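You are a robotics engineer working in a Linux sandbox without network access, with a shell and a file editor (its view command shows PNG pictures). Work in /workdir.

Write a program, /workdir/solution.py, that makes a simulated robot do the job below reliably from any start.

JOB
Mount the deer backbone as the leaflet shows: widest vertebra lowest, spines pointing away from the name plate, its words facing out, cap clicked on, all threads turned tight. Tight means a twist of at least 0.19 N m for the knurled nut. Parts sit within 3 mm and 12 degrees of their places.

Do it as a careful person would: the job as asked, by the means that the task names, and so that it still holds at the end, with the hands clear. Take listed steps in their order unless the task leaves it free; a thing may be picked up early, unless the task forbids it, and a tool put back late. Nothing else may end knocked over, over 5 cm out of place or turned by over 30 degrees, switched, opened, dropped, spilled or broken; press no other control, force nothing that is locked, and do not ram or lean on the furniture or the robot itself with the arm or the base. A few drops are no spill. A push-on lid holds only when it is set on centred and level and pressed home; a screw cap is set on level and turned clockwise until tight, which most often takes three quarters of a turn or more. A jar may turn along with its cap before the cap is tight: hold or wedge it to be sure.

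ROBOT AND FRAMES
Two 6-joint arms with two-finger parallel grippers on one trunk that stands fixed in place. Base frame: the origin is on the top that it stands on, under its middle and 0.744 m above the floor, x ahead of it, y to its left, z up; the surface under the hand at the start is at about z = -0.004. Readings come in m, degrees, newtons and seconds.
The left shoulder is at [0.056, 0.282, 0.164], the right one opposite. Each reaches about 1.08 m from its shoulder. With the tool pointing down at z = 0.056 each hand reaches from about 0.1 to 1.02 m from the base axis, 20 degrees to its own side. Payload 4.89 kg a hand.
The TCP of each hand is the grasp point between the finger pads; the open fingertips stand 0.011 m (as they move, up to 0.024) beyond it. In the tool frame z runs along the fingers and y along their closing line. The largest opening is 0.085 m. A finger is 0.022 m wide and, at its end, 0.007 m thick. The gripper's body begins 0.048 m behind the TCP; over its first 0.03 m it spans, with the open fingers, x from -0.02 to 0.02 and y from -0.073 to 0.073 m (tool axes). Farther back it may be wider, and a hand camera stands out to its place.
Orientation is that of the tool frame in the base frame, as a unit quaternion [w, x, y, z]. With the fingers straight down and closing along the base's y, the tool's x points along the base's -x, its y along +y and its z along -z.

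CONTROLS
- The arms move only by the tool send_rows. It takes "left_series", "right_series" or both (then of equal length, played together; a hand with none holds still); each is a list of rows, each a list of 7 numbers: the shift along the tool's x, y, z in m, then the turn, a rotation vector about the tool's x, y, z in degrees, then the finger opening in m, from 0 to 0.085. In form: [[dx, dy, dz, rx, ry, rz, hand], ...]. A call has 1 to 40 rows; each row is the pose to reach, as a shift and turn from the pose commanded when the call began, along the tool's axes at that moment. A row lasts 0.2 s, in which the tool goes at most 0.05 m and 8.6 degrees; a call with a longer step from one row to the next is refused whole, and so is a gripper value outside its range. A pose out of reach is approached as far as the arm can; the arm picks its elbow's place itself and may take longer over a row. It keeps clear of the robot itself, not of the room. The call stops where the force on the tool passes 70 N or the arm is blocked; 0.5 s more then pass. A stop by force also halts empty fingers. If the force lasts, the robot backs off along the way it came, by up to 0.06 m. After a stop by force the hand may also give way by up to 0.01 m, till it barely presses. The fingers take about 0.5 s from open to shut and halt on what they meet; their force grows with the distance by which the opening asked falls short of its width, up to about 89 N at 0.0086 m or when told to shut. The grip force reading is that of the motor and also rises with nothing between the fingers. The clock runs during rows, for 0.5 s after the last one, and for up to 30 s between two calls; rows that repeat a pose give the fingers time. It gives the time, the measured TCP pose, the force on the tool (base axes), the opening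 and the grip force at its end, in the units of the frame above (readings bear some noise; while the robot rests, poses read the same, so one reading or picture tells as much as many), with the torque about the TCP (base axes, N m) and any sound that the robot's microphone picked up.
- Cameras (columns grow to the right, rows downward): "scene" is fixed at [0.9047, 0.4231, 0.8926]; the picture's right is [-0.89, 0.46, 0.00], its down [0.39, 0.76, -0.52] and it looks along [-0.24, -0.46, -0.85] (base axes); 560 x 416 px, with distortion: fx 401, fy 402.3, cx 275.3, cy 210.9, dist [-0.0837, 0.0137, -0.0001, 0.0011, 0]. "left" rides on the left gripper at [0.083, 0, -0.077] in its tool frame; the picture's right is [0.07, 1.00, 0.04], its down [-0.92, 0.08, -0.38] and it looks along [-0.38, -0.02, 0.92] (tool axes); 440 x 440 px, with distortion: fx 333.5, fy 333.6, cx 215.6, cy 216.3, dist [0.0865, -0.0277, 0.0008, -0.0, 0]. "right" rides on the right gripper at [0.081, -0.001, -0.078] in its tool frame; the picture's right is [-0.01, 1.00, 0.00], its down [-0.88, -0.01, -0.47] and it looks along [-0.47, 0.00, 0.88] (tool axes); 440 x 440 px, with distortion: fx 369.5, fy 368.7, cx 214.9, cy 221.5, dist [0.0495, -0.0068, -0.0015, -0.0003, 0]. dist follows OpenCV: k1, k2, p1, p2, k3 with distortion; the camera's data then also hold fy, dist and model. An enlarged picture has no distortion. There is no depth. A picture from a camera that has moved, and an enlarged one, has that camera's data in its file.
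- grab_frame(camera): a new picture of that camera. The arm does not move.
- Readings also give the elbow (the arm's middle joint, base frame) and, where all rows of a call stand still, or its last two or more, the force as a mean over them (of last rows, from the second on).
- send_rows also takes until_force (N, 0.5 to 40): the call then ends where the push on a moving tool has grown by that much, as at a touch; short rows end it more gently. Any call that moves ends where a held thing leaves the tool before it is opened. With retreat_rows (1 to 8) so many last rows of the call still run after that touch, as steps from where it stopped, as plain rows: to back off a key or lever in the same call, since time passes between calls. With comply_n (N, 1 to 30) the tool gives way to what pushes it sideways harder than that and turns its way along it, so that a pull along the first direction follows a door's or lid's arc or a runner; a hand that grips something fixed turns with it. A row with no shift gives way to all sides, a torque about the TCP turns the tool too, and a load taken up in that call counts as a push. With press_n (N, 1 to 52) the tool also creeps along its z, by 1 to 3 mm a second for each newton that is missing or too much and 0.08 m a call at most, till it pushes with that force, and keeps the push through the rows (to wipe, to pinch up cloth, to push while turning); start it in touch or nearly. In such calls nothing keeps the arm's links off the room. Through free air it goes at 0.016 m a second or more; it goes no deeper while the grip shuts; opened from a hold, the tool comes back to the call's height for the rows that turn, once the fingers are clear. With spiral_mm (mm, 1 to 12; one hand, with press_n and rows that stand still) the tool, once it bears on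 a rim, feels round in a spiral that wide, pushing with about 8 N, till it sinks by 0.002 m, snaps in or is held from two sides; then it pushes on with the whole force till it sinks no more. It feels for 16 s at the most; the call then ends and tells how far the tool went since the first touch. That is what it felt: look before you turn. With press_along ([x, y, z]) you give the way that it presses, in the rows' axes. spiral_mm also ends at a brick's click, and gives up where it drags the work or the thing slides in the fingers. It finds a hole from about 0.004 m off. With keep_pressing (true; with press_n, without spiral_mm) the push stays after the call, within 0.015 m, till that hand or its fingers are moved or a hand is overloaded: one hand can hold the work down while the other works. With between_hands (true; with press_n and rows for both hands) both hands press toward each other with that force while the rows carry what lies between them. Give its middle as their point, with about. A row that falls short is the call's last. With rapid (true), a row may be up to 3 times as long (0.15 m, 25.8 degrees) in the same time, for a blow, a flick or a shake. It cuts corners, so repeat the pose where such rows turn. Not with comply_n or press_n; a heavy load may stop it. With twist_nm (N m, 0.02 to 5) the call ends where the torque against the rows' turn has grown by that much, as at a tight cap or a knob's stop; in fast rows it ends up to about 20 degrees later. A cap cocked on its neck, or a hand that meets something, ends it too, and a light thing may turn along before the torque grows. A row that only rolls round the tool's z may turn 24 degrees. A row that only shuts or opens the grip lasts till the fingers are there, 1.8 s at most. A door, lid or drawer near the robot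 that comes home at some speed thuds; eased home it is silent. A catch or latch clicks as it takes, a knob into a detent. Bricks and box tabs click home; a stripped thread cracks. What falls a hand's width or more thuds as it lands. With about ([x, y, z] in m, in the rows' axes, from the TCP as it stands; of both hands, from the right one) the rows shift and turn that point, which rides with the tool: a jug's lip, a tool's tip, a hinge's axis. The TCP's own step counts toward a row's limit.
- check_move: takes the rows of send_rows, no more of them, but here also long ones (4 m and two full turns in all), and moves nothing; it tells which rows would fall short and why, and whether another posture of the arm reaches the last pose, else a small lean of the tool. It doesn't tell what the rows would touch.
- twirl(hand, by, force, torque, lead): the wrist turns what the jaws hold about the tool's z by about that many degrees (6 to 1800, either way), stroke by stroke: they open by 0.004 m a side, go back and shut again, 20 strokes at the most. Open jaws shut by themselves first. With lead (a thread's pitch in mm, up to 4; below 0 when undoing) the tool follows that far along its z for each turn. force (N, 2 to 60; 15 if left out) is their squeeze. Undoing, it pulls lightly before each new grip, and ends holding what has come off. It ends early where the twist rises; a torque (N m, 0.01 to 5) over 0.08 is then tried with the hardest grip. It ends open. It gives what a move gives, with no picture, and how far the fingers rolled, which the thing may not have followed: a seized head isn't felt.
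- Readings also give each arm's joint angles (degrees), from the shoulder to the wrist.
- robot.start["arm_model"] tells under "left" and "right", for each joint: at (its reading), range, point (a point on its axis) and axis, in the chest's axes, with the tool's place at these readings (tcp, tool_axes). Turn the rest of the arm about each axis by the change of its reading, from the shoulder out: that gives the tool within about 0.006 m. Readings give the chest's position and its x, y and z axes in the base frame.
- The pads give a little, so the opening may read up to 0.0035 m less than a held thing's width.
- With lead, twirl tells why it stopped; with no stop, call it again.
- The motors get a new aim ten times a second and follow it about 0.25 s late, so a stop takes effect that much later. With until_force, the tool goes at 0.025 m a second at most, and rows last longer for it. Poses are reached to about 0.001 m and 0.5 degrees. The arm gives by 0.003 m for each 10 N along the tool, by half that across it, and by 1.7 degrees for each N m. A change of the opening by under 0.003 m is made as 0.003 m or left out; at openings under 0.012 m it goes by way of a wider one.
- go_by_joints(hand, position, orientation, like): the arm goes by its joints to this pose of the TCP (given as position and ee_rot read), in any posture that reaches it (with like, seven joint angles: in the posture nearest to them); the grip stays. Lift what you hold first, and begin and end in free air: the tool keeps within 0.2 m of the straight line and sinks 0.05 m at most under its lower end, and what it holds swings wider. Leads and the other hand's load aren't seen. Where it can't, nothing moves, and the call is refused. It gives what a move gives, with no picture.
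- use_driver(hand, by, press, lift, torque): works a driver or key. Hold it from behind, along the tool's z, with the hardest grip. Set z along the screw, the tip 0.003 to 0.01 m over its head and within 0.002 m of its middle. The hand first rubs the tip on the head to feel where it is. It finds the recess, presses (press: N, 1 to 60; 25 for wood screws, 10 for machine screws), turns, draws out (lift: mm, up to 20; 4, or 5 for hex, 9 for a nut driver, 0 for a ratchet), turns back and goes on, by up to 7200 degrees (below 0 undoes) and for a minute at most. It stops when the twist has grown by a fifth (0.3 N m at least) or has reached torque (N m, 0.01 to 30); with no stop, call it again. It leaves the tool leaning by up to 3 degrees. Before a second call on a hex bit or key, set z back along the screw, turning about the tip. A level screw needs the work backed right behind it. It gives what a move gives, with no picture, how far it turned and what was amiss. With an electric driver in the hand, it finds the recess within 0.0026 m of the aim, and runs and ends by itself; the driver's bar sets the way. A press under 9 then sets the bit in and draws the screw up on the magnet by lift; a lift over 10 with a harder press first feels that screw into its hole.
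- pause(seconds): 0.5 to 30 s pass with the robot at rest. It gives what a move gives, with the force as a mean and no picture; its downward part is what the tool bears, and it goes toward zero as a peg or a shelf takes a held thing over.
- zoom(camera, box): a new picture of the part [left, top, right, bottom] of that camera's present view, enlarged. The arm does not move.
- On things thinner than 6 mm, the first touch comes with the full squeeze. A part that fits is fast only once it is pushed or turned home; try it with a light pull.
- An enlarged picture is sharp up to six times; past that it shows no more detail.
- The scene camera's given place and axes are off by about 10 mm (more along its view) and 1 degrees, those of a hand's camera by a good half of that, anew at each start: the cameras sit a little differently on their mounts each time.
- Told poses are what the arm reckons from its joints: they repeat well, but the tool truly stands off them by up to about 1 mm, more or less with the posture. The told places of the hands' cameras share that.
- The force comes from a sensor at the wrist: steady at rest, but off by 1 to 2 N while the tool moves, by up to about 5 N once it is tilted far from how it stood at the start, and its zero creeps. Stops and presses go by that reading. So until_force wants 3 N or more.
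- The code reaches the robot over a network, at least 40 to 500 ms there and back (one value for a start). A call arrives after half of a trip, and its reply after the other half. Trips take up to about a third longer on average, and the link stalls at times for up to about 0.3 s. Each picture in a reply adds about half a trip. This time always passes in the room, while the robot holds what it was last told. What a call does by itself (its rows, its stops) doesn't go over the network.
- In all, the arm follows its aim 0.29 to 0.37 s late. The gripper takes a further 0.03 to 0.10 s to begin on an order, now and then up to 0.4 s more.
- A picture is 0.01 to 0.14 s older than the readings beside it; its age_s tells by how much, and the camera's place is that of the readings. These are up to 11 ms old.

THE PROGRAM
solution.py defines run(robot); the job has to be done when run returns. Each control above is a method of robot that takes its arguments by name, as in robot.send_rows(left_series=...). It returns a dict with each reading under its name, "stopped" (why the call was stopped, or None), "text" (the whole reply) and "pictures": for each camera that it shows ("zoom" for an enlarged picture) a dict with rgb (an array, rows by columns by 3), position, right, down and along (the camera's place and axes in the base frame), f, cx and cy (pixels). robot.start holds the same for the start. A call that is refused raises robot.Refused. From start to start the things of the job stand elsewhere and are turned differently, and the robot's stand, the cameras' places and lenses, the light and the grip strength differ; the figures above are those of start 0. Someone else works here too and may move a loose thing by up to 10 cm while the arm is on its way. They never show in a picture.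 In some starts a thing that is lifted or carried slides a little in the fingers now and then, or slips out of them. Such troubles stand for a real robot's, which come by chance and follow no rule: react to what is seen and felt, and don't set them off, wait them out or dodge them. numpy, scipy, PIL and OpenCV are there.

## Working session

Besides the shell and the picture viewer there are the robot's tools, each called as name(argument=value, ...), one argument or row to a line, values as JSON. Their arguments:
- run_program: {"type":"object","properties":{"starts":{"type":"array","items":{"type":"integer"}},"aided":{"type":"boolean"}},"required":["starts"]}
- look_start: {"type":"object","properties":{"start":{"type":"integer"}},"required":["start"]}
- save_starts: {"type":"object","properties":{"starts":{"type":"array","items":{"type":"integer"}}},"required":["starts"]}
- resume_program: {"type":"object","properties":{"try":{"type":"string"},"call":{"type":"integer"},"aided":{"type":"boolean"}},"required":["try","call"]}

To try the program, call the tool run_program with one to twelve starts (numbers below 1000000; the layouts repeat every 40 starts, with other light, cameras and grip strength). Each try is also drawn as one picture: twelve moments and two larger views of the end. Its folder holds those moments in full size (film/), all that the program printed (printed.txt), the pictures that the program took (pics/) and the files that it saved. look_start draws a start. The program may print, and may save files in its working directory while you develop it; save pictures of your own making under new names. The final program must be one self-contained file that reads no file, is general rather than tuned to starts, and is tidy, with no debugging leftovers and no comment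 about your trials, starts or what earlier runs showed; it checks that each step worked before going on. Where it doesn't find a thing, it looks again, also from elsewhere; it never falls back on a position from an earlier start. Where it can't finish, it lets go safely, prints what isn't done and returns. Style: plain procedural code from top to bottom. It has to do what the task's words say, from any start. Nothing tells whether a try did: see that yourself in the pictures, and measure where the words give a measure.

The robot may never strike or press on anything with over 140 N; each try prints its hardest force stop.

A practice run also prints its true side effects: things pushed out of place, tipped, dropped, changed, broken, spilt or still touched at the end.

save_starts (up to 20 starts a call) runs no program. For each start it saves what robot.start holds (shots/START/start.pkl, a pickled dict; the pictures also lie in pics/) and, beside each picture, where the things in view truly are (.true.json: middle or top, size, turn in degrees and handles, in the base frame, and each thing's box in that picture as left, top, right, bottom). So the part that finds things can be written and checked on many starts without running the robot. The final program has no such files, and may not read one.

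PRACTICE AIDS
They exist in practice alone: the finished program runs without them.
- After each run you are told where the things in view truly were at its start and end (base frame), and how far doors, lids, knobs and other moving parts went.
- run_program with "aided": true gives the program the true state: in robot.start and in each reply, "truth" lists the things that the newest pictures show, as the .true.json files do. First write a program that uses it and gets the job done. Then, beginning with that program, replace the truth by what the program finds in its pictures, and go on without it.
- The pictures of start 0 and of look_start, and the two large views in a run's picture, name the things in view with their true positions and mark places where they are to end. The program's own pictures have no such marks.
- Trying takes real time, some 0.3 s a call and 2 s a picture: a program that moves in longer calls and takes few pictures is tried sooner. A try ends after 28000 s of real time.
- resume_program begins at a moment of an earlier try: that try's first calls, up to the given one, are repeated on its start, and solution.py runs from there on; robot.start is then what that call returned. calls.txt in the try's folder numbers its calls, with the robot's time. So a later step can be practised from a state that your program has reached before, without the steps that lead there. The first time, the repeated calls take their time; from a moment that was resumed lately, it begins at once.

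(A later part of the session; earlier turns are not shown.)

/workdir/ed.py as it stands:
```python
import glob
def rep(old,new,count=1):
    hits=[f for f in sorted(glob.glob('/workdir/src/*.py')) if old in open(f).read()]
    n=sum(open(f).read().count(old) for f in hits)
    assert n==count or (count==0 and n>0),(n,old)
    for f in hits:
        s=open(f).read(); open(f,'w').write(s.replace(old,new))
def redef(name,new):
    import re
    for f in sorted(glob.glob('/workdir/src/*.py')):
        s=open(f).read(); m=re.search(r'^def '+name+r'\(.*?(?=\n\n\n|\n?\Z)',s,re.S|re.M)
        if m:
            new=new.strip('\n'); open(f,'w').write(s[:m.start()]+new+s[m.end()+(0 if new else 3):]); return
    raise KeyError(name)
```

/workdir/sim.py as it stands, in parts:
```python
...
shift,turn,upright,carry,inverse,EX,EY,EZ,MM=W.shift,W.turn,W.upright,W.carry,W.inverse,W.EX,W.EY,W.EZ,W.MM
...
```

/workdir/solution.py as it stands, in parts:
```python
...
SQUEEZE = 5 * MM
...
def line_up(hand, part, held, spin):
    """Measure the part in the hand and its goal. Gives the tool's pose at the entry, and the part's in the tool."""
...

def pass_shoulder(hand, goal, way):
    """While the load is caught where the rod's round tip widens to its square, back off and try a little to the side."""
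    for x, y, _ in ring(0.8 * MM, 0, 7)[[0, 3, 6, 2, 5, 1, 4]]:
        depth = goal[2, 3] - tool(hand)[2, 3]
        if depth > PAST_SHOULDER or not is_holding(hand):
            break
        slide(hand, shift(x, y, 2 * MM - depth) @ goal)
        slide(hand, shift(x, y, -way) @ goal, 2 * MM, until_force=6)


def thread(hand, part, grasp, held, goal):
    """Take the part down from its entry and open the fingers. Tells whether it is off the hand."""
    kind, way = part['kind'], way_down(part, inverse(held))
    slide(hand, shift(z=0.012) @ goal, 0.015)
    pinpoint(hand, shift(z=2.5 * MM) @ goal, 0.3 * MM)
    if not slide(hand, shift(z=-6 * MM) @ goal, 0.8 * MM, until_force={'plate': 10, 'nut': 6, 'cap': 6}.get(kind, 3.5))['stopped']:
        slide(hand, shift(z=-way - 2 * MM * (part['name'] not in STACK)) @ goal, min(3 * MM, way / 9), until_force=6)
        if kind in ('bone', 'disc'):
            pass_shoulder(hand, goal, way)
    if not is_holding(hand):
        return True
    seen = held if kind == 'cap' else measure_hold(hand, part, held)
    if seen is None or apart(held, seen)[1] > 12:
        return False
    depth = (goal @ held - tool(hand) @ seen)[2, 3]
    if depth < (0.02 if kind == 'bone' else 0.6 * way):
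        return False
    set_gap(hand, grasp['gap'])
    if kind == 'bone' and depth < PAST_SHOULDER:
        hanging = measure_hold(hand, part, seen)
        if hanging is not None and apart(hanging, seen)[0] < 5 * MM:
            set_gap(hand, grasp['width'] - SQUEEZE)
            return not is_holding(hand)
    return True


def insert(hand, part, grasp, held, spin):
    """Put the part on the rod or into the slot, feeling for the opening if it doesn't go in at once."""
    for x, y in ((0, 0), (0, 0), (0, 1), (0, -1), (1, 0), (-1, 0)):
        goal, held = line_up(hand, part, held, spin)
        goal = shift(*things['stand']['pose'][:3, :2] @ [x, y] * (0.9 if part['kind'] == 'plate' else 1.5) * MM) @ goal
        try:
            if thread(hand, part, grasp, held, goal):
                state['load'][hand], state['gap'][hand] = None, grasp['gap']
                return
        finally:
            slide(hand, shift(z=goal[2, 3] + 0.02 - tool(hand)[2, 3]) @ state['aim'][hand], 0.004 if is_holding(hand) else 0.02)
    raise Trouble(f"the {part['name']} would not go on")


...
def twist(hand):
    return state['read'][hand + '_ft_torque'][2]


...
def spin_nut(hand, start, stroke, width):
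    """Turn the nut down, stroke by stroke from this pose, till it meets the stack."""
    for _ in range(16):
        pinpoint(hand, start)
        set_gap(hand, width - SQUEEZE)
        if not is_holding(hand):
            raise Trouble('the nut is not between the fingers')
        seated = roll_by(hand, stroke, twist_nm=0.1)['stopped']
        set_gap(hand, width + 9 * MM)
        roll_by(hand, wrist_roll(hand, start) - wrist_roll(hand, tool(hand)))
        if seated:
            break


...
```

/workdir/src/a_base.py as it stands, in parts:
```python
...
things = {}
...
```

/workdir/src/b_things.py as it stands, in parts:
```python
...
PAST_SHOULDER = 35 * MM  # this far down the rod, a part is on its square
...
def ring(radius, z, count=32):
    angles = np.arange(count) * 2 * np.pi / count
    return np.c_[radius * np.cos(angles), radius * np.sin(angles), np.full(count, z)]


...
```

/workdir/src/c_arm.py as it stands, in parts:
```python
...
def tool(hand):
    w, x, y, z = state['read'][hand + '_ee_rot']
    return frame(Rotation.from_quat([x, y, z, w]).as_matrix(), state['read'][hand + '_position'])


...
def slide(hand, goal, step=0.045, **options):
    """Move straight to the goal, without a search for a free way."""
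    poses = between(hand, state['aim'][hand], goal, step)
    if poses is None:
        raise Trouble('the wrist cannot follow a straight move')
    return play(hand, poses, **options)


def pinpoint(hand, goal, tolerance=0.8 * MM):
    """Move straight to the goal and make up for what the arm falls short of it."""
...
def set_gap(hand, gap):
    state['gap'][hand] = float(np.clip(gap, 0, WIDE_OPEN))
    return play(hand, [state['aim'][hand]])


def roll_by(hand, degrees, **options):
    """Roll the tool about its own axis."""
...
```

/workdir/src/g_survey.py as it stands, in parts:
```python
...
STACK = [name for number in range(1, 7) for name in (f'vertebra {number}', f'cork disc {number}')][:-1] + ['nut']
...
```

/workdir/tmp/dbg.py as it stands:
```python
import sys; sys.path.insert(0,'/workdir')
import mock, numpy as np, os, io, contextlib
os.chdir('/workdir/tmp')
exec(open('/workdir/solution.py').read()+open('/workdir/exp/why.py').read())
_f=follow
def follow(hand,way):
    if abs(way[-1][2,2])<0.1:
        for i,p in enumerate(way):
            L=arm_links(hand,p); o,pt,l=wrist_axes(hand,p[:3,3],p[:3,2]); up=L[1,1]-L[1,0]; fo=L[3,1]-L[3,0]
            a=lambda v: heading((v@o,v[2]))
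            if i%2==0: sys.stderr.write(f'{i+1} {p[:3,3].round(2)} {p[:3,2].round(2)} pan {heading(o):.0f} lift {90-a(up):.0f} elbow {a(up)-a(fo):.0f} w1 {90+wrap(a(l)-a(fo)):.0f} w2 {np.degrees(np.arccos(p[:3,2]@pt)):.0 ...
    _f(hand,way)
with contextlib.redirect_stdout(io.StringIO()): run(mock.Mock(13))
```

```bash
cd /workdir; grep -h "twist_nm" runs/019_start55/log.txt | sed 's/.* Q //' | cut -c1-30 | tr '\n' '|'; echo; grep -h "twist_nm" runs/01[89]_start*/log.txt | grep -v stopped | sed 's/.* Q //' | awk '{print $1}' | sort -n | uniq -c | tr '\n' ' '; python - <<'E'
from ed import *
redef('pass_shoulder','''def feel_down(hand, goal, way, enough, step, push, radius):
    """Go this way down from the goal. Where the load catches too soon, back off and try again a little to the side.

    Tells whether it got deep enough.
    """
    for x, y, _ in [(0, 0, 0), *ring(radius, 0, 7)[[0, 3, 6, 2, 5, 1, 4]]]:
        if x or y:
            slide(hand, shift(x, y, tool(hand)[2, 3] - goal[2, 3] + 2.5 * MM) @ goal)
        slide(hand, shift(x, y, -way) @ goal, step, until_force=push)
        if goal[2, 3] - tool(hand)[2, 3] > enough:
            return True
    return False
''')
rep('''def thread(hand, part, grasp, held, goal):''','''def thread(hand, part, grasp, held, goal, radius):''')
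rep('''    if not slide(hand, shift(z=-6 * MM) @ goal, 0.8 * MM, until_force={'plate': 10, 'nut': 6, 'cap': 6}.get(kind, 3.5))['stopped']:
        slide(hand, shift(z=-way - 2 * MM * (part['name'] not in STACK)) @ goal, min(3 * MM, way / 9), until_force=6)
        if kind in ('bone', 'disc'):
            pass_shoulder(hand, goal, way)
''','''    if feel_down(hand, goal, 6 * MM, 4 * MM, 0.8 * MM, {'plate': 10, 'nut': 6, 'cap': 6}.get(kind, 3.5), radius):
        if kind in ('bone', 'disc'):
            feel_down(hand, goal, way, PAST_SHOULDER, 2.5 * MM, 6, 0.8 * MM)
        else:
            slide(hand, shift(z=-way - 2 * MM * (kind != 'nut')) @ goal, way / 9, until_force=6)
''')
rep('''    for x, y in ((0, 0), (0, 0), (0, 1), (0, -1), (1, 0), (-1, 0)):
        goal, held = line_up(hand, part, held, spin)
        goal = shift(*things['stand']['pose'][:3, :2] @ [x, y] * (0.9 if part['kind'] == 'plate' else 1.5) * MM) @ goal
        try:
            if thread(hand, part, grasp, held, goal):''','''    for radius in (1.0, 1.3, 2.0, 1.0):
        goal, held = line_up(hand, part, held, spin)
        try:
            if thread(hand, part, grasp, held, goal, radius * MM):''')
rep('''        pinpoint(hand, start)
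        set_gap(hand, width - SQUEEZE)''','''        pinpoint(hand, start)
        free_twist = twist(hand)
        set_gap(hand, width - SQUEEZE)''')
rep('''        seated = roll_by(hand, stroke, twist_nm=0.1)['stopped']
''','''        if roll_by(hand, stroke, twist_nm=0.07)['stopped']:
            roll_by(hand, 6)
        seated = twist(hand) - free_twist > 0.055
''')
rep("    for _ in range(16):\n        pinpoint(hand, start)","    for _ in range(20):\n        pinpoint(hand, start)")
E
export OMP_NUM_THREADS=1; (OR=1 timeout 500 python sim.py 14 | tail -4 & OR=1 timeout 500 python sim.py 102 | tail -4; wait); cat src/e_fit.py | grep -n "cache" 
```

```text
0.01   |0.0   |-0.02   |-0.01   |-0.01   |0.01   |-0.01   |-0.01   |-0.12  stopped in row 16 (left|
      1 -0.04       3 -0.03       9 -0.02      20 -0.01       7 0.0       8 0.01       7 0.02       1 0.03 The backbone is mounted.
t 740.3500000000007 calls 479 views 174 cpu 44
START 14 sim time 740 calls 305 pics 174 cpu 43.7 on 14 leaflet [0. 0.]
Trouble: there is no free way to the leaflet
Not done: the leaflet was not seen back in its place
t 893.8000000000012 calls 553 views 193 cpu 89
START 102 sim time 894 calls 360 pics 193 cpu 88.5 on 14 leaflet [0.09 0.  ]
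64:    cache = view['cache']
65:    if shrink not in cache:
72:        cache[shrink] = np.array([cv2.GaussianBlur(edge / (edge + 4 + floor), (0, 0), 0.7) for edge in clear])
73:    return cache[shrink]
83:    cache = view['cache']
84:    if (shrink, span) not in cache:
86:        cache[shrink, span] = sliding_window_view(padded, (2 * span + 1, 2 * span + 1), (1, 2))
89:    scores = cache[shrink, span][directions, rows, columns].mean(0)
96:    cache = view['cache']
97:    if 'slopes' not in cache:
98:        cache['slopes'] = gradients(view['tones'], 1.1)
99:        cache['noise'] = np.percentile(np.linalg.norm(cache['slopes'][0], axis=2), 40)
104:                  for side in (-2, 0, 2)) / 3 for slope in cache['slopes'])
106:    strength = np.maximum(across - 1.5 * along - 1.3 * cache['noise'], 0)[:, 1:-1]
108:    clear = np.where((here > before) & (here >= after), strength / (strength + 0.5 + cache['noise']), 0)
```

```bash
cd /workdir && ls && cat build.sh && wc -l src/*.py && ps aux | grep -E "python|sim" | grep -v grep | head
```

```text
__pycache__
all.sh
build.sh
dev.py
ds.py
ed.py
exp
lg.sh
lv.py
mock.py
mont.py
mx.sh
old
opt.py
pics
res.py
runs
shots
sim.py
solution.py
src
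start0
tmp
tq.sh
#!/bin/bash
# build.sh            -> clean solution;  build.sh dbg [exp.py] -> with the development log
cd /workdir; if [ "$1" = dbg ]; then cat src/*.py $2 exp/dbg.py > solution.py; else cat src/*.py > solution.py; fi; python -m py_compile solution.py && wc -l solution.py
  103 src/a_base.py
  189 src/b_things.py
  368 src/c_arm.py
   74 src/d_look.py
  175 src/e_fit.py
  198 src/f_find.py
  223 src/g_survey.py
  165 src/h_plan.py
   92 src/i_leaflet.py
  425 src/j_work.py
 2012 total
```

```bash
cd /workdir && cat src/j_work.py
```

```text
# ---------------------------------------------------------------- picking up and setting down

SQUEEZE = 5 * MM


def is_holding(hand):
    return opening(hand) > state['gap'][hand] + 1.5 * MM


def view_radius(part):
    return max(size(part)) / 2 + 0.02


def look_closely(hand, part, azimuth):
    """Find the part anew from above, and the board's edge if it lies near."""
    point, radius = centre(part), view_radius(part) + 0.005
    state['gap'][hand] = WIDE_OPEN
    if part['kind'] == 'plate' and lean(part['pose'][:3, 2]) < 45:
        front = heading(-part['pose'][:3, 1]) + np.array([0, -15, 15, -30, 30, -45, 45])
        view = (look(hand, point, radius, 0.25, (30,), front[:3]) or look(hand, point, radius, 0.25, (30, 22), front)
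                or look(hand, point, radius, 0.42, (30, 22), front))
    else:
        view = (look(hand, point, radius, 0.23, (0,), (azimuth,)) or look(hand, point, radius, 0.23)
                or look(hand, point, radius, 0.42))
    if view is None:
        raise Trouble(f"the hand cannot get over the {part['name']}")
    if beyond_board(point) > -0.02:
        things['board']['pose'] = refit_board([take(hand)], 0.004)
    score, pose = best_fit(part, [part['pose']], view, 0.008, 1)
    lose(part)
    note([(score, part, pose)] + recognise([part['kind']], view, project(view, point)))
    if part['pose'] is None:
        raise Trouble(f"the {part['name']} is not where it was")
    return view


def measure_hold(hand, part, guess):
    """The part's pose in the tool's frame, from a picture of it between the fingers; None if it isn't seen there."""
    radius = max(size(part)[0 if part['kind'] == 'plate' else 1:]) / 2 + 0.013
    view = take(hand, centre(part, tool(hand) @ guess), radius)
    view['told'] = inverse(view['tool']) @ view['told']
    pose, support = fit(part, guess, [view], (3 * MM, 1 * MM, 2 * MM, 6, 8, 6), 0.007)
    pose, support = fit(part, pose, [view], (3 * MM, 1 * MM, 2 * MM, 6, 8, 6))
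    if support[0] < 0.35:
        return None
    if part['name'] in STACK and np.degrees(np.linalg.norm(pose[:3, 2] - guess[:3, 2])) < 2:
        level = shift(*(centre(part, pose) - centre(part, guess))) @ guess
        pose, support = fit(part, level, [view], (2 * MM, 1 * MM, 1 * MM, 0, 0, 6))
    return pose


def pick_up(hand, part, grasp, top_view):
    """Take the part and lift it. Gives its pose in the tool's frame."""
    state['gap'][hand] = grasp['gap']
    travel_to(hand, above(part['pose'] @ grasp['pose'], 0.06))
    pose, support = settle(part, part['pose'], [top_view, take(hand, centre(part), view_radius(part))], 0.004)
    if support[1] < 0.4:
        lose(part)
        raise Trouble(f"the {part['name']} is not where it was")
    part['pose'], goal = pose, pose @ grasp['pose']
    if clearance(hand, goal, grasp['gap'], obstacles(part['name'])) < 0.3 * MM or floor_room(part, pose, grasp, MM) < 0.3 * MM:
        raise Trouble(f"there is no room for the fingers round the {part['name']}")
    pinpoint(hand, above(goal, 0.035))
    slide(hand, above(goal, 5 * MM), 0.004, until_force=4)['stopped'] or slide(hand, goal, 0.0015, until_force=4)
    if apart(tool(hand), goal)[0] > 3 * MM:
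        raise Trouble(f"the fingers met something on their way to the {part['name']}")
    expected = inverse(tool(hand)) @ pose
    held = measure_hold(hand, part, expected)
    if held is None or np.linalg.norm(centre(part, held) - centre(part, expected)) > 4 * MM:
        raise Trouble(f"the {part['name']} has moved")
    set_gap(hand, grasp['width'] - SQUEEZE)
    if not is_holding(hand) or opening(hand) > grasp['width'] + 3 * MM:
        raise Trouble(f"the fingers did not close on the {part['name']} properly")
    held = shift(y=-centre(part, held)[1] + centre(part, inverse(grasp['pose']))[1]) @ held
    points = cloud_of(part, held)[:, :3]
    state['load'][hand] = np.array([points.min(0), points.max(0)])
    lose(part)
    if slide(hand, above(goal, 0.06), 0.015)['stopped'] or not is_holding(hand):
        raise Trouble(f"the {part['name']} did not come along")
    return held


def let_go(hand, gap, rise):
    set_gap(hand, gap)
    state['load'][hand] = None
    slide(hand, above(state['aim'][hand], rise), 0.02)


def lower(hand, goal):
    """Go down to the goal and a little past it, or till the load touches."""
    if not slide(hand, shift(z=5 * MM) @ goal, 0.004, until_force=4)['stopped']:
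        slide(hand, shift(z=-12 * MM) @ goal, 0.6 * MM, until_force=3)


def set_down(hand, part, grasp, held, rest):
    travel_to(hand, shift(z=0.04) @ rest @ inverse(held))
    seen = measure_hold(hand, part, held)
    lower(hand, rest @ inverse(held if seen is None else seen))
    put(part, rest)
    let_go(hand, grasp['gap'], 0.06)


def set_aside(hand, part, grasp):
    """Put down a part that could not be mounted: in a free place if one can be reached, else right below the hand."""
    cloud = obstacles()
    goals = [shift(z=0.05) @ rest @ grasp['pose'] for place in free_rests(part, tool(hand)[:3, 3]) for rest in place
             if strain(hand, picking_poses(rest, grasp), grasp['gap'], cloud) < 3]
    try:
        travel(hand, sorted(goals, key=lambda goal: effort(hand, goal)))
    finally:
        lose(part, tool(hand) @ inverse(grasp['pose']))
        lower(hand, shift(z=state['board_z'] + 0.025 - tool(hand)[2, 3]) @ state['aim'][hand])
        let_go(hand, grasp['gap'], 0.06)


# ---------------------------------------------------------------- mounting

def measure_stand(hand, point, radius, others=()):
    """Fit the stand to pictures of its slate and of the place that matters now, which has the last word."""
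    stand, others = things['stand'], riders(things['stand']['pose']) + list(others)
    pose = upright([*stand['pose'][:2, 3], state['stand_z'][hand]], heading(stand['pose'][:3, 0]))
    views = [take(hand, point, radius), take(hand, pose[:3, 3] + 0.02 * EZ, 0.1)]
    pose, support = fit(stand, pose, views, (5 * MM, 5 * MM, 0.4 * MM, 0, 0, 4), 0.01, others)
    if support.max() < 0.4:
        lose(stand)
        raise Trouble('the stand is not where it was')
    pose, support = fit(stand, pose, views[:1], (1 * MM, 1 * MM, 0.3 * MM, 0, 0, 0.3), 0.0, others)
    put(stand, pose)


def measure_nut(hand, others=()):
    """Place the stand by the nut on its rod. Gives how far the nut is above its seat."""
    nut, stand, below = things['nut'], things['stand'], (things[STACK[-2]], things[STACK[-2]]['pose'])
    view = take(hand, rod_tip() - 0.012 * EZ, 0.032)
    pose, support = fit(nut, nut['pose'], [view], (2 * MM, 2 * MM, 2 * MM, 0, 0, 0), 0.008, [(stand, stand['pose']), below, *others])
    if support[0] < 0.3:
        lose(stand)
        raise Trouble('the stand is not where it was')
    offset = pose[:3, 3] - nut['pose'][:3, 3]
    put(stand, shift(*offset[:2]) @ stand['pose'])
    return offset[2]


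def line_up(hand, part, held, spin):
    """Measure the part in the hand and its goal. Gives the tool's pose at the entry, and the part's in the tool."""
    travel_to(hand, spying(part, things['stand']['pose'] @ entry(part) @ turn(EZ, spin) @ inverse(held)))
    held, rise = measure_hold(hand, part, held), 0.0
    if held is None:
        raise Trouble(f"the {part['name']} does not sit right between the fingers")
    in_hand = [(part, tool(hand) @ held)]
    if part['kind'] == 'cap':
        rise = measure_nut(hand, in_hand)
    elif part['kind'] == 'plate':
        measure_stand(hand, (things['stand']['pose'] @ entry(part))[:3, 3], 0.05, in_hand)
    else:
        measure_stand(hand, rod_tip() - 0.015 * EZ, 0.025, in_hand)
    return shift(z=rise) @ things['stand']['pose'] @ entry(part) @ turn(EZ, spin) @ inverse(held), held


def feel_down(hand, goal, way, enough, step, push, radius):
    """Go this way down from the goal. Where the load catches too soon, back off and try again a little to the side.

    Tells whether it got deep enough.
    """
    for x, y, _ in [(0, 0, 0), *ring(radius, 0, 7)[[0, 3, 6, 2, 5, 1, 4]]]:
        if x or y:
            slide(hand, shift(x, y, tool(hand)[2, 3] - goal[2, 3] + 2.5 * MM) @ goal)
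        slide(hand, shift(x, y, -way) @ goal, step, until_force=push)
        if goal[2, 3] - tool(hand)[2, 3] > enough:
            return True
    return False


def thread(hand, part, grasp, held, goal, radius):
    """Take the part down from its entry and open the fingers. Tells whether it is off the hand."""
    kind, way = part['kind'], way_down(part, inverse(held))
    slide(hand, shift(z=0.012) @ goal, 0.015)
    pinpoint(hand, shift(z=2.5 * MM) @ goal, 0.3 * MM)
    if feel_down(hand, goal, 6 * MM, 4 * MM, 0.8 * MM, {'plate': 10, 'nut': 6, 'cap': 6}.get(kind, 3.5), radius):
        if kind in ('bone', 'disc'):
            feel_down(hand, goal, way, PAST_SHOULDER, 2.5 * MM, 6, 0.8 * MM)
        else:
            slide(hand, shift(z=-way - 2 * MM * (kind != 'nut')) @ goal, way / 9, until_force=6)
    if not is_holding(hand):
        return True
    seen = held if kind == 'cap' else measure_hold(hand, part, held)
    if seen is None or apart(held, seen)[1] > 12:
        return False
    depth = (goal @ held - tool(hand) @ seen)[2, 3]
    if depth < (0.02 if kind == 'bone' else 0.6 * way):
        return False
    set_gap(hand, grasp['gap'])
    if kind == 'bone' and depth < PAST_SHOULDER:
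        hanging = measure_hold(hand, part, seen)
        if hanging is not None and apart(hanging, seen)[0] < 5 * MM:
            set_gap(hand, grasp['width'] - SQUEEZE)
            return not is_holding(hand)
    return True


def insert(hand, part, grasp, held, spin):
    """Put the part on the rod or into the slot, feeling for the opening if it doesn't go in at once."""
    for radius in (1.0, 1.3, 2.0, 1.0):
        goal, held = line_up(hand, part, held, spin)
        try:
            if thread(hand, part, grasp, held, goal, radius * MM):
                state['load'][hand], state['gap'][hand] = None, grasp['gap']
                return
        finally:
            slide(hand, shift(z=goal[2, 3] + 0.02 - tool(hand)[2, 3]) @ state['aim'][hand], 0.004 if is_holding(hand) else 0.02)
    raise Trouble(f"the {part['name']} would not go on")


def is_seated(hand, part):
    """Whether the part is seen in its place: from where the hand is or else from some side."""
    stand = things['stand']
    pose = stand['pose'] @ seat(part) @ shift(z=NUT_THREAD * (part['kind'] == 'nut'))
    others = [(stand, stand['pose'])] + [rider for rider in riders(stand['pose']) if rider[0] is not part]
    point, radius, front = centre(part, pose), view_radius(part), heading(-pose[:3, 1])
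    sides = (look(hand, point, radius, 0.25, (50, 35), front + side + np.arange(-45, 46, 15)) for side in (0, 120, 240))
    for view in filter(None, itertools.chain([take(hand, point, radius)], sides)):
        found, support = fit(part, pose, [view], (0.7 * MM, 0.7 * MM, 3 * MM, 1, 1, 4), 0.004, others)
        if support[0] > 0.42 and apart(found, pose)[0] < 3 * MM:
            return True
    return False


def try_mounting(part):
    """One try at a part. It may only get as far as a better place on the board."""
    if things['stand']['pose'] is None:
        search('stand')
    if part['pose'] is None:
        search(part['name'])
    plan = make_plan(part)
    hand = plan['hand'] if plan else min(state['stand_z'], key=lambda hand: -SIDE[hand] * centre(part)[1])
    if plan and hinders(things['leaflet']['pose'], hand, plan['poses']):
        refuge = leaflet_refuge(plan)
        return part['movable'].clear() if refuge is None else move_leaflet(refuge)
    if hand not in state['stand_z']:
        calibrate(hand)
    view = look_closely(hand, part, heading(plan['poses'][0][:3, 0]) if plan else 0)
    plan = make_plan(part)
    if plan is None:
        raise Trouble(f"no hand can take the {part['name']} where it lies")
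    if plan['hand'] != hand or hinders(things['leaflet']['pose'], hand, plan['poses']):
        return
    grasp = plan['grasp']
    try:
        held = pick_up(hand, part, grasp, view)
        if 'rest' in plan:
            return set_down(hand, part, grasp, held, plan['rest'])
        insert(hand, part, grasp, held, plan['spin'])
    except Trouble:
        part['failed'].append((hand, grasp['pose']))
        if state['load'][hand] is not None and is_holding(hand):
            set_aside(hand, part, grasp)
        else:
            if state['load'][hand] is not None:
                lose(part, tool(hand) @ inverse(grasp['pose']))
            let_go(hand, grasp['gap'], 0.06)
        raise
    if not is_seated(hand, part):
        lose(part, things['stand']['pose'] @ seat(part))
        raise Trouble(f"the {part['name']} is not seen in its place")
    part['mounted'], part['pose'] = True, things['stand']['pose'] @ seat(part)


def persist(step, record, key, tries):
    """Repeat a step till it has noted under this key that it worked. Tells whether it did."""
    for _ in range(tries):
        try:
            step()
        except Trouble as trouble:
            print('Trouble:', trouble)
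        if record.get(key):
            return True
    return False


# ---------------------------------------------------------------- tightening the nut and clicking the cap on

# For each try at the nut: the twist to reach, in N m (0.19 is asked for), and the push as a share of the grip.
TIGHTENINGS = ((0.27, 0.33), (0.25, 0.5), (0.23, 0.22), (0.21, 0.33), (0.2, 0.15))


def over_rod(hand, z, roll):
    return rolled_pose(hand, np.r_[rod_tip()[:2], z], -EZ, roll)


def hover_over_rod(gap, height, roll):
    """Bring the nearest hand that can work there over the rod, and measure the stand. Gives that hand."""
    if things['stand']['pose'] is None:
        search('stand')
    for hand in sorted(state['stand_z'], key=lambda hand: np.linalg.norm(tool(hand)[:3, 3] - rod_tip())):
        state['gap'][hand] = WIDE_OPEN
        if not hinders(things['leaflet']['pose'], hand, [over_rod(hand, rod_tip()[2], 0)]) and travel(
                hand, [over_rod(hand, rod_tip()[2] + height, roll)]):
            measure_stand(hand, rod_tip() - 0.015 * EZ, 0.025)
            state['gap'][hand] = gap
            return hand
    raise Trouble('no hand can get over the rod')


def twist(hand):
    return state['read'][hand + '_ft_torque'][2]


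def has_clicked():
    return 'click' in state['heard'] or 'snap' in state['heard']


def bear_down(hand, newtons, free_force, way):
    """Press down till the hand pushes so hard, has sunk this way or hears a click."""
    floor, clicked = tool(hand)[2, 3] - way, has_clicked()
    for _ in range(60):
        missing = newtons - (force(hand)[2] - free_force)
        if missing < 1 or tool(hand)[2, 3] < floor or has_clicked() != clicked:
            break
        aim = shift(z=-np.clip(GIVE * missing, 0.8 * MM, 2 * MM)) @ state['aim'][hand]
        if slide(hand, aim)['stopped']:
            break
        state['aim'][hand] = aim


def spin_nut(hand, start, stroke, width):
    """Turn the nut down, stroke by stroke from this pose, till it meets the stack."""
    for _ in range(20):
        pinpoint(hand, start)
        free_twist = twist(hand)
        set_gap(hand, width - SQUEEZE)
        if not is_holding(hand):
            raise Trouble('the nut is not between the fingers')
        if roll_by(hand, stroke, twist_nm=0.07)['stopped']:
            roll_by(hand, 6)
        seated = twist(hand) - free_twist > 0.055
        set_gap(hand, width + 9 * MM)
        roll_by(hand, wrist_roll(hand, start) - wrist_roll(hand, tool(hand)))
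        if seated:
            break


def tighten_nut(wanted, share):
    """Spin the nut down, then turn it to the twist wanted while bearing on it, so that the stand stays put.

    The pads have to carry both the push and the twist, so the push is a share of what the grip gives.
    """
    nut, end = things['nut'], ROLL_LIMIT - 7
    width = size(nut)[0]
    hand = hover_over_rod(width + 9 * MM, 0.045, -end)
    z = things['stand']['pose'][2, 3] + seat(nut)[2, 3] + 6 * MM + fingertip(width)
    try:
        pinpoint(hand, over_rod(hand, z + 0.025, -end))
        if slide(hand, over_rod(hand, z, -end), 0.004, until_force=4)['stopped']:
            raise Trouble('the fingers met something on their way to the nut')
        spin_nut(hand, over_rod(hand, z, -end), 2 * end, width)
        free_force, free_twist = force(hand)[2], twist(hand)
        set_gap(hand, 0.0)
        level = state['aim'][hand][2, 3]
        bear_down(hand, share * min(state['read'][hand + '_grip_force'], 55), free_force, 1.5 * MM)
        twists = [0.0, 0.0]
        while len(twists) < 18 and sorted(twists)[-2] < wanted and tool(hand)[2, 3] > z - 4 * MM:
            roll_by(hand, 6 if twists[-1] < wanted else 2)
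            twists.append(twist(hand) - free_twist)
        roll_by(hand, -1)
        slide(hand, shift(z=level - state['aim'][hand][2, 3]) @ state['aim'][hand], 0.003)
    finally:
        let_go(hand, width + 0.02, 0.045)
    nut['tight'] = sorted(twists)[-2] >= wanted and abs(measure_nut(hand)) < 2.5 * MM
    state['heard'] = ''
    lose(things['stand'])


def click_cap():
    """Press the cap home with the palm, the open fingers on either side of the top vertebra.

    The microphone may miss the click, but no push fit withstands the whole push.
    """
    cap = things['cap']
    hand = hover_over_rod(WIDE_OPEN, 0.06, 0)
    measure_nut(hand, [(cap, cap['pose'])])
    z, cloud = cap['pose'][2, 3] + size(cap)[2] - PALM, obstacles('cap', 'nut', 'stand')
    goal = max((over_rod(hand, z, roll) for roll in range(-120, 121, 15)), key=lambda pose: clearance(hand, pose, WIDE_OPEN, cloud))
    pinpoint(hand, shift(z=0.085) @ goal)
    free_force = force(hand)[2]
    try:
        if slide(hand, shift(z=8 * MM) @ goal, 0.005, until_force=4)['stopped']:
            raise Trouble('the hand met something on its way to the cap')
        slide(hand, shift(z=-12 * MM) @ goal, 1.5 * MM, until_force=4)
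        bear_down(hand, 55, free_force, 8 * MM)
        bear_down(hand, 15, free_force, 2 * MM)
        pressed = has_clicked() or force(hand)[2] - free_force > 52
    finally:
        slide(hand, shift(z=0.1) @ goal, 0.008)
    cap['clicked'] = pressed and is_seated(hand, cap)


# ---------------------------------------------------------------- the job

def put_leaflet_back():
    """Slide the leaflet home, or as far toward it as one grip can."""
    leaflet = things['leaflet']
    measure_leaflet()
    if apart(leaflet['pose'], leaflet['home'])[0] > 0.02:
        stops = leaflet_path(leaflet['home'])[:0:-1]
        move_leaflet(next((stop for stop in stops if any(leaflet_grips(leaflet_path(stop)))), stops[0]))
    leaflet['back'] = apart(leaflet['pose'], leaflet['home'])[0] <= 0.02


def run(robot):
    wake_up(robot)
    nut, cap, leaflet = things['nut'], things['cap'], things['leaflet']
    if persist(survey, state, 'surveyed', 1):
        for part in map(things.get, PARTS):
            if not persist(functools.partial(try_mounting, part), part, 'mounted', 9):
                break
            if part is nut and not any(persist(functools.partial(tighten_nut, *way), nut, 'tight', 1) for way in TIGHTENINGS):
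                break
            if part is cap:
                persist(click_cap, cap, 'clicked', 3)
        persist(put_leaflet_back, leaflet, 'back', 5)
    persist(stand_back, state, 'clear', 2)
    undone = [f'the {name} is not mounted' for name in PARTS if not things[name]['mounted']]
    undone += [words for done, words in ((nut.get('tight'), 'the nut is not tight'), (cap.get('clicked'), 'the cap has not clicked'),
                                         (leaflet.get('back'), 'the leaflet was not seen back in its place')) if not done]
    print('Not done: ' + '; '.join(undone) if undone else 'The backbone is mounted.')
```

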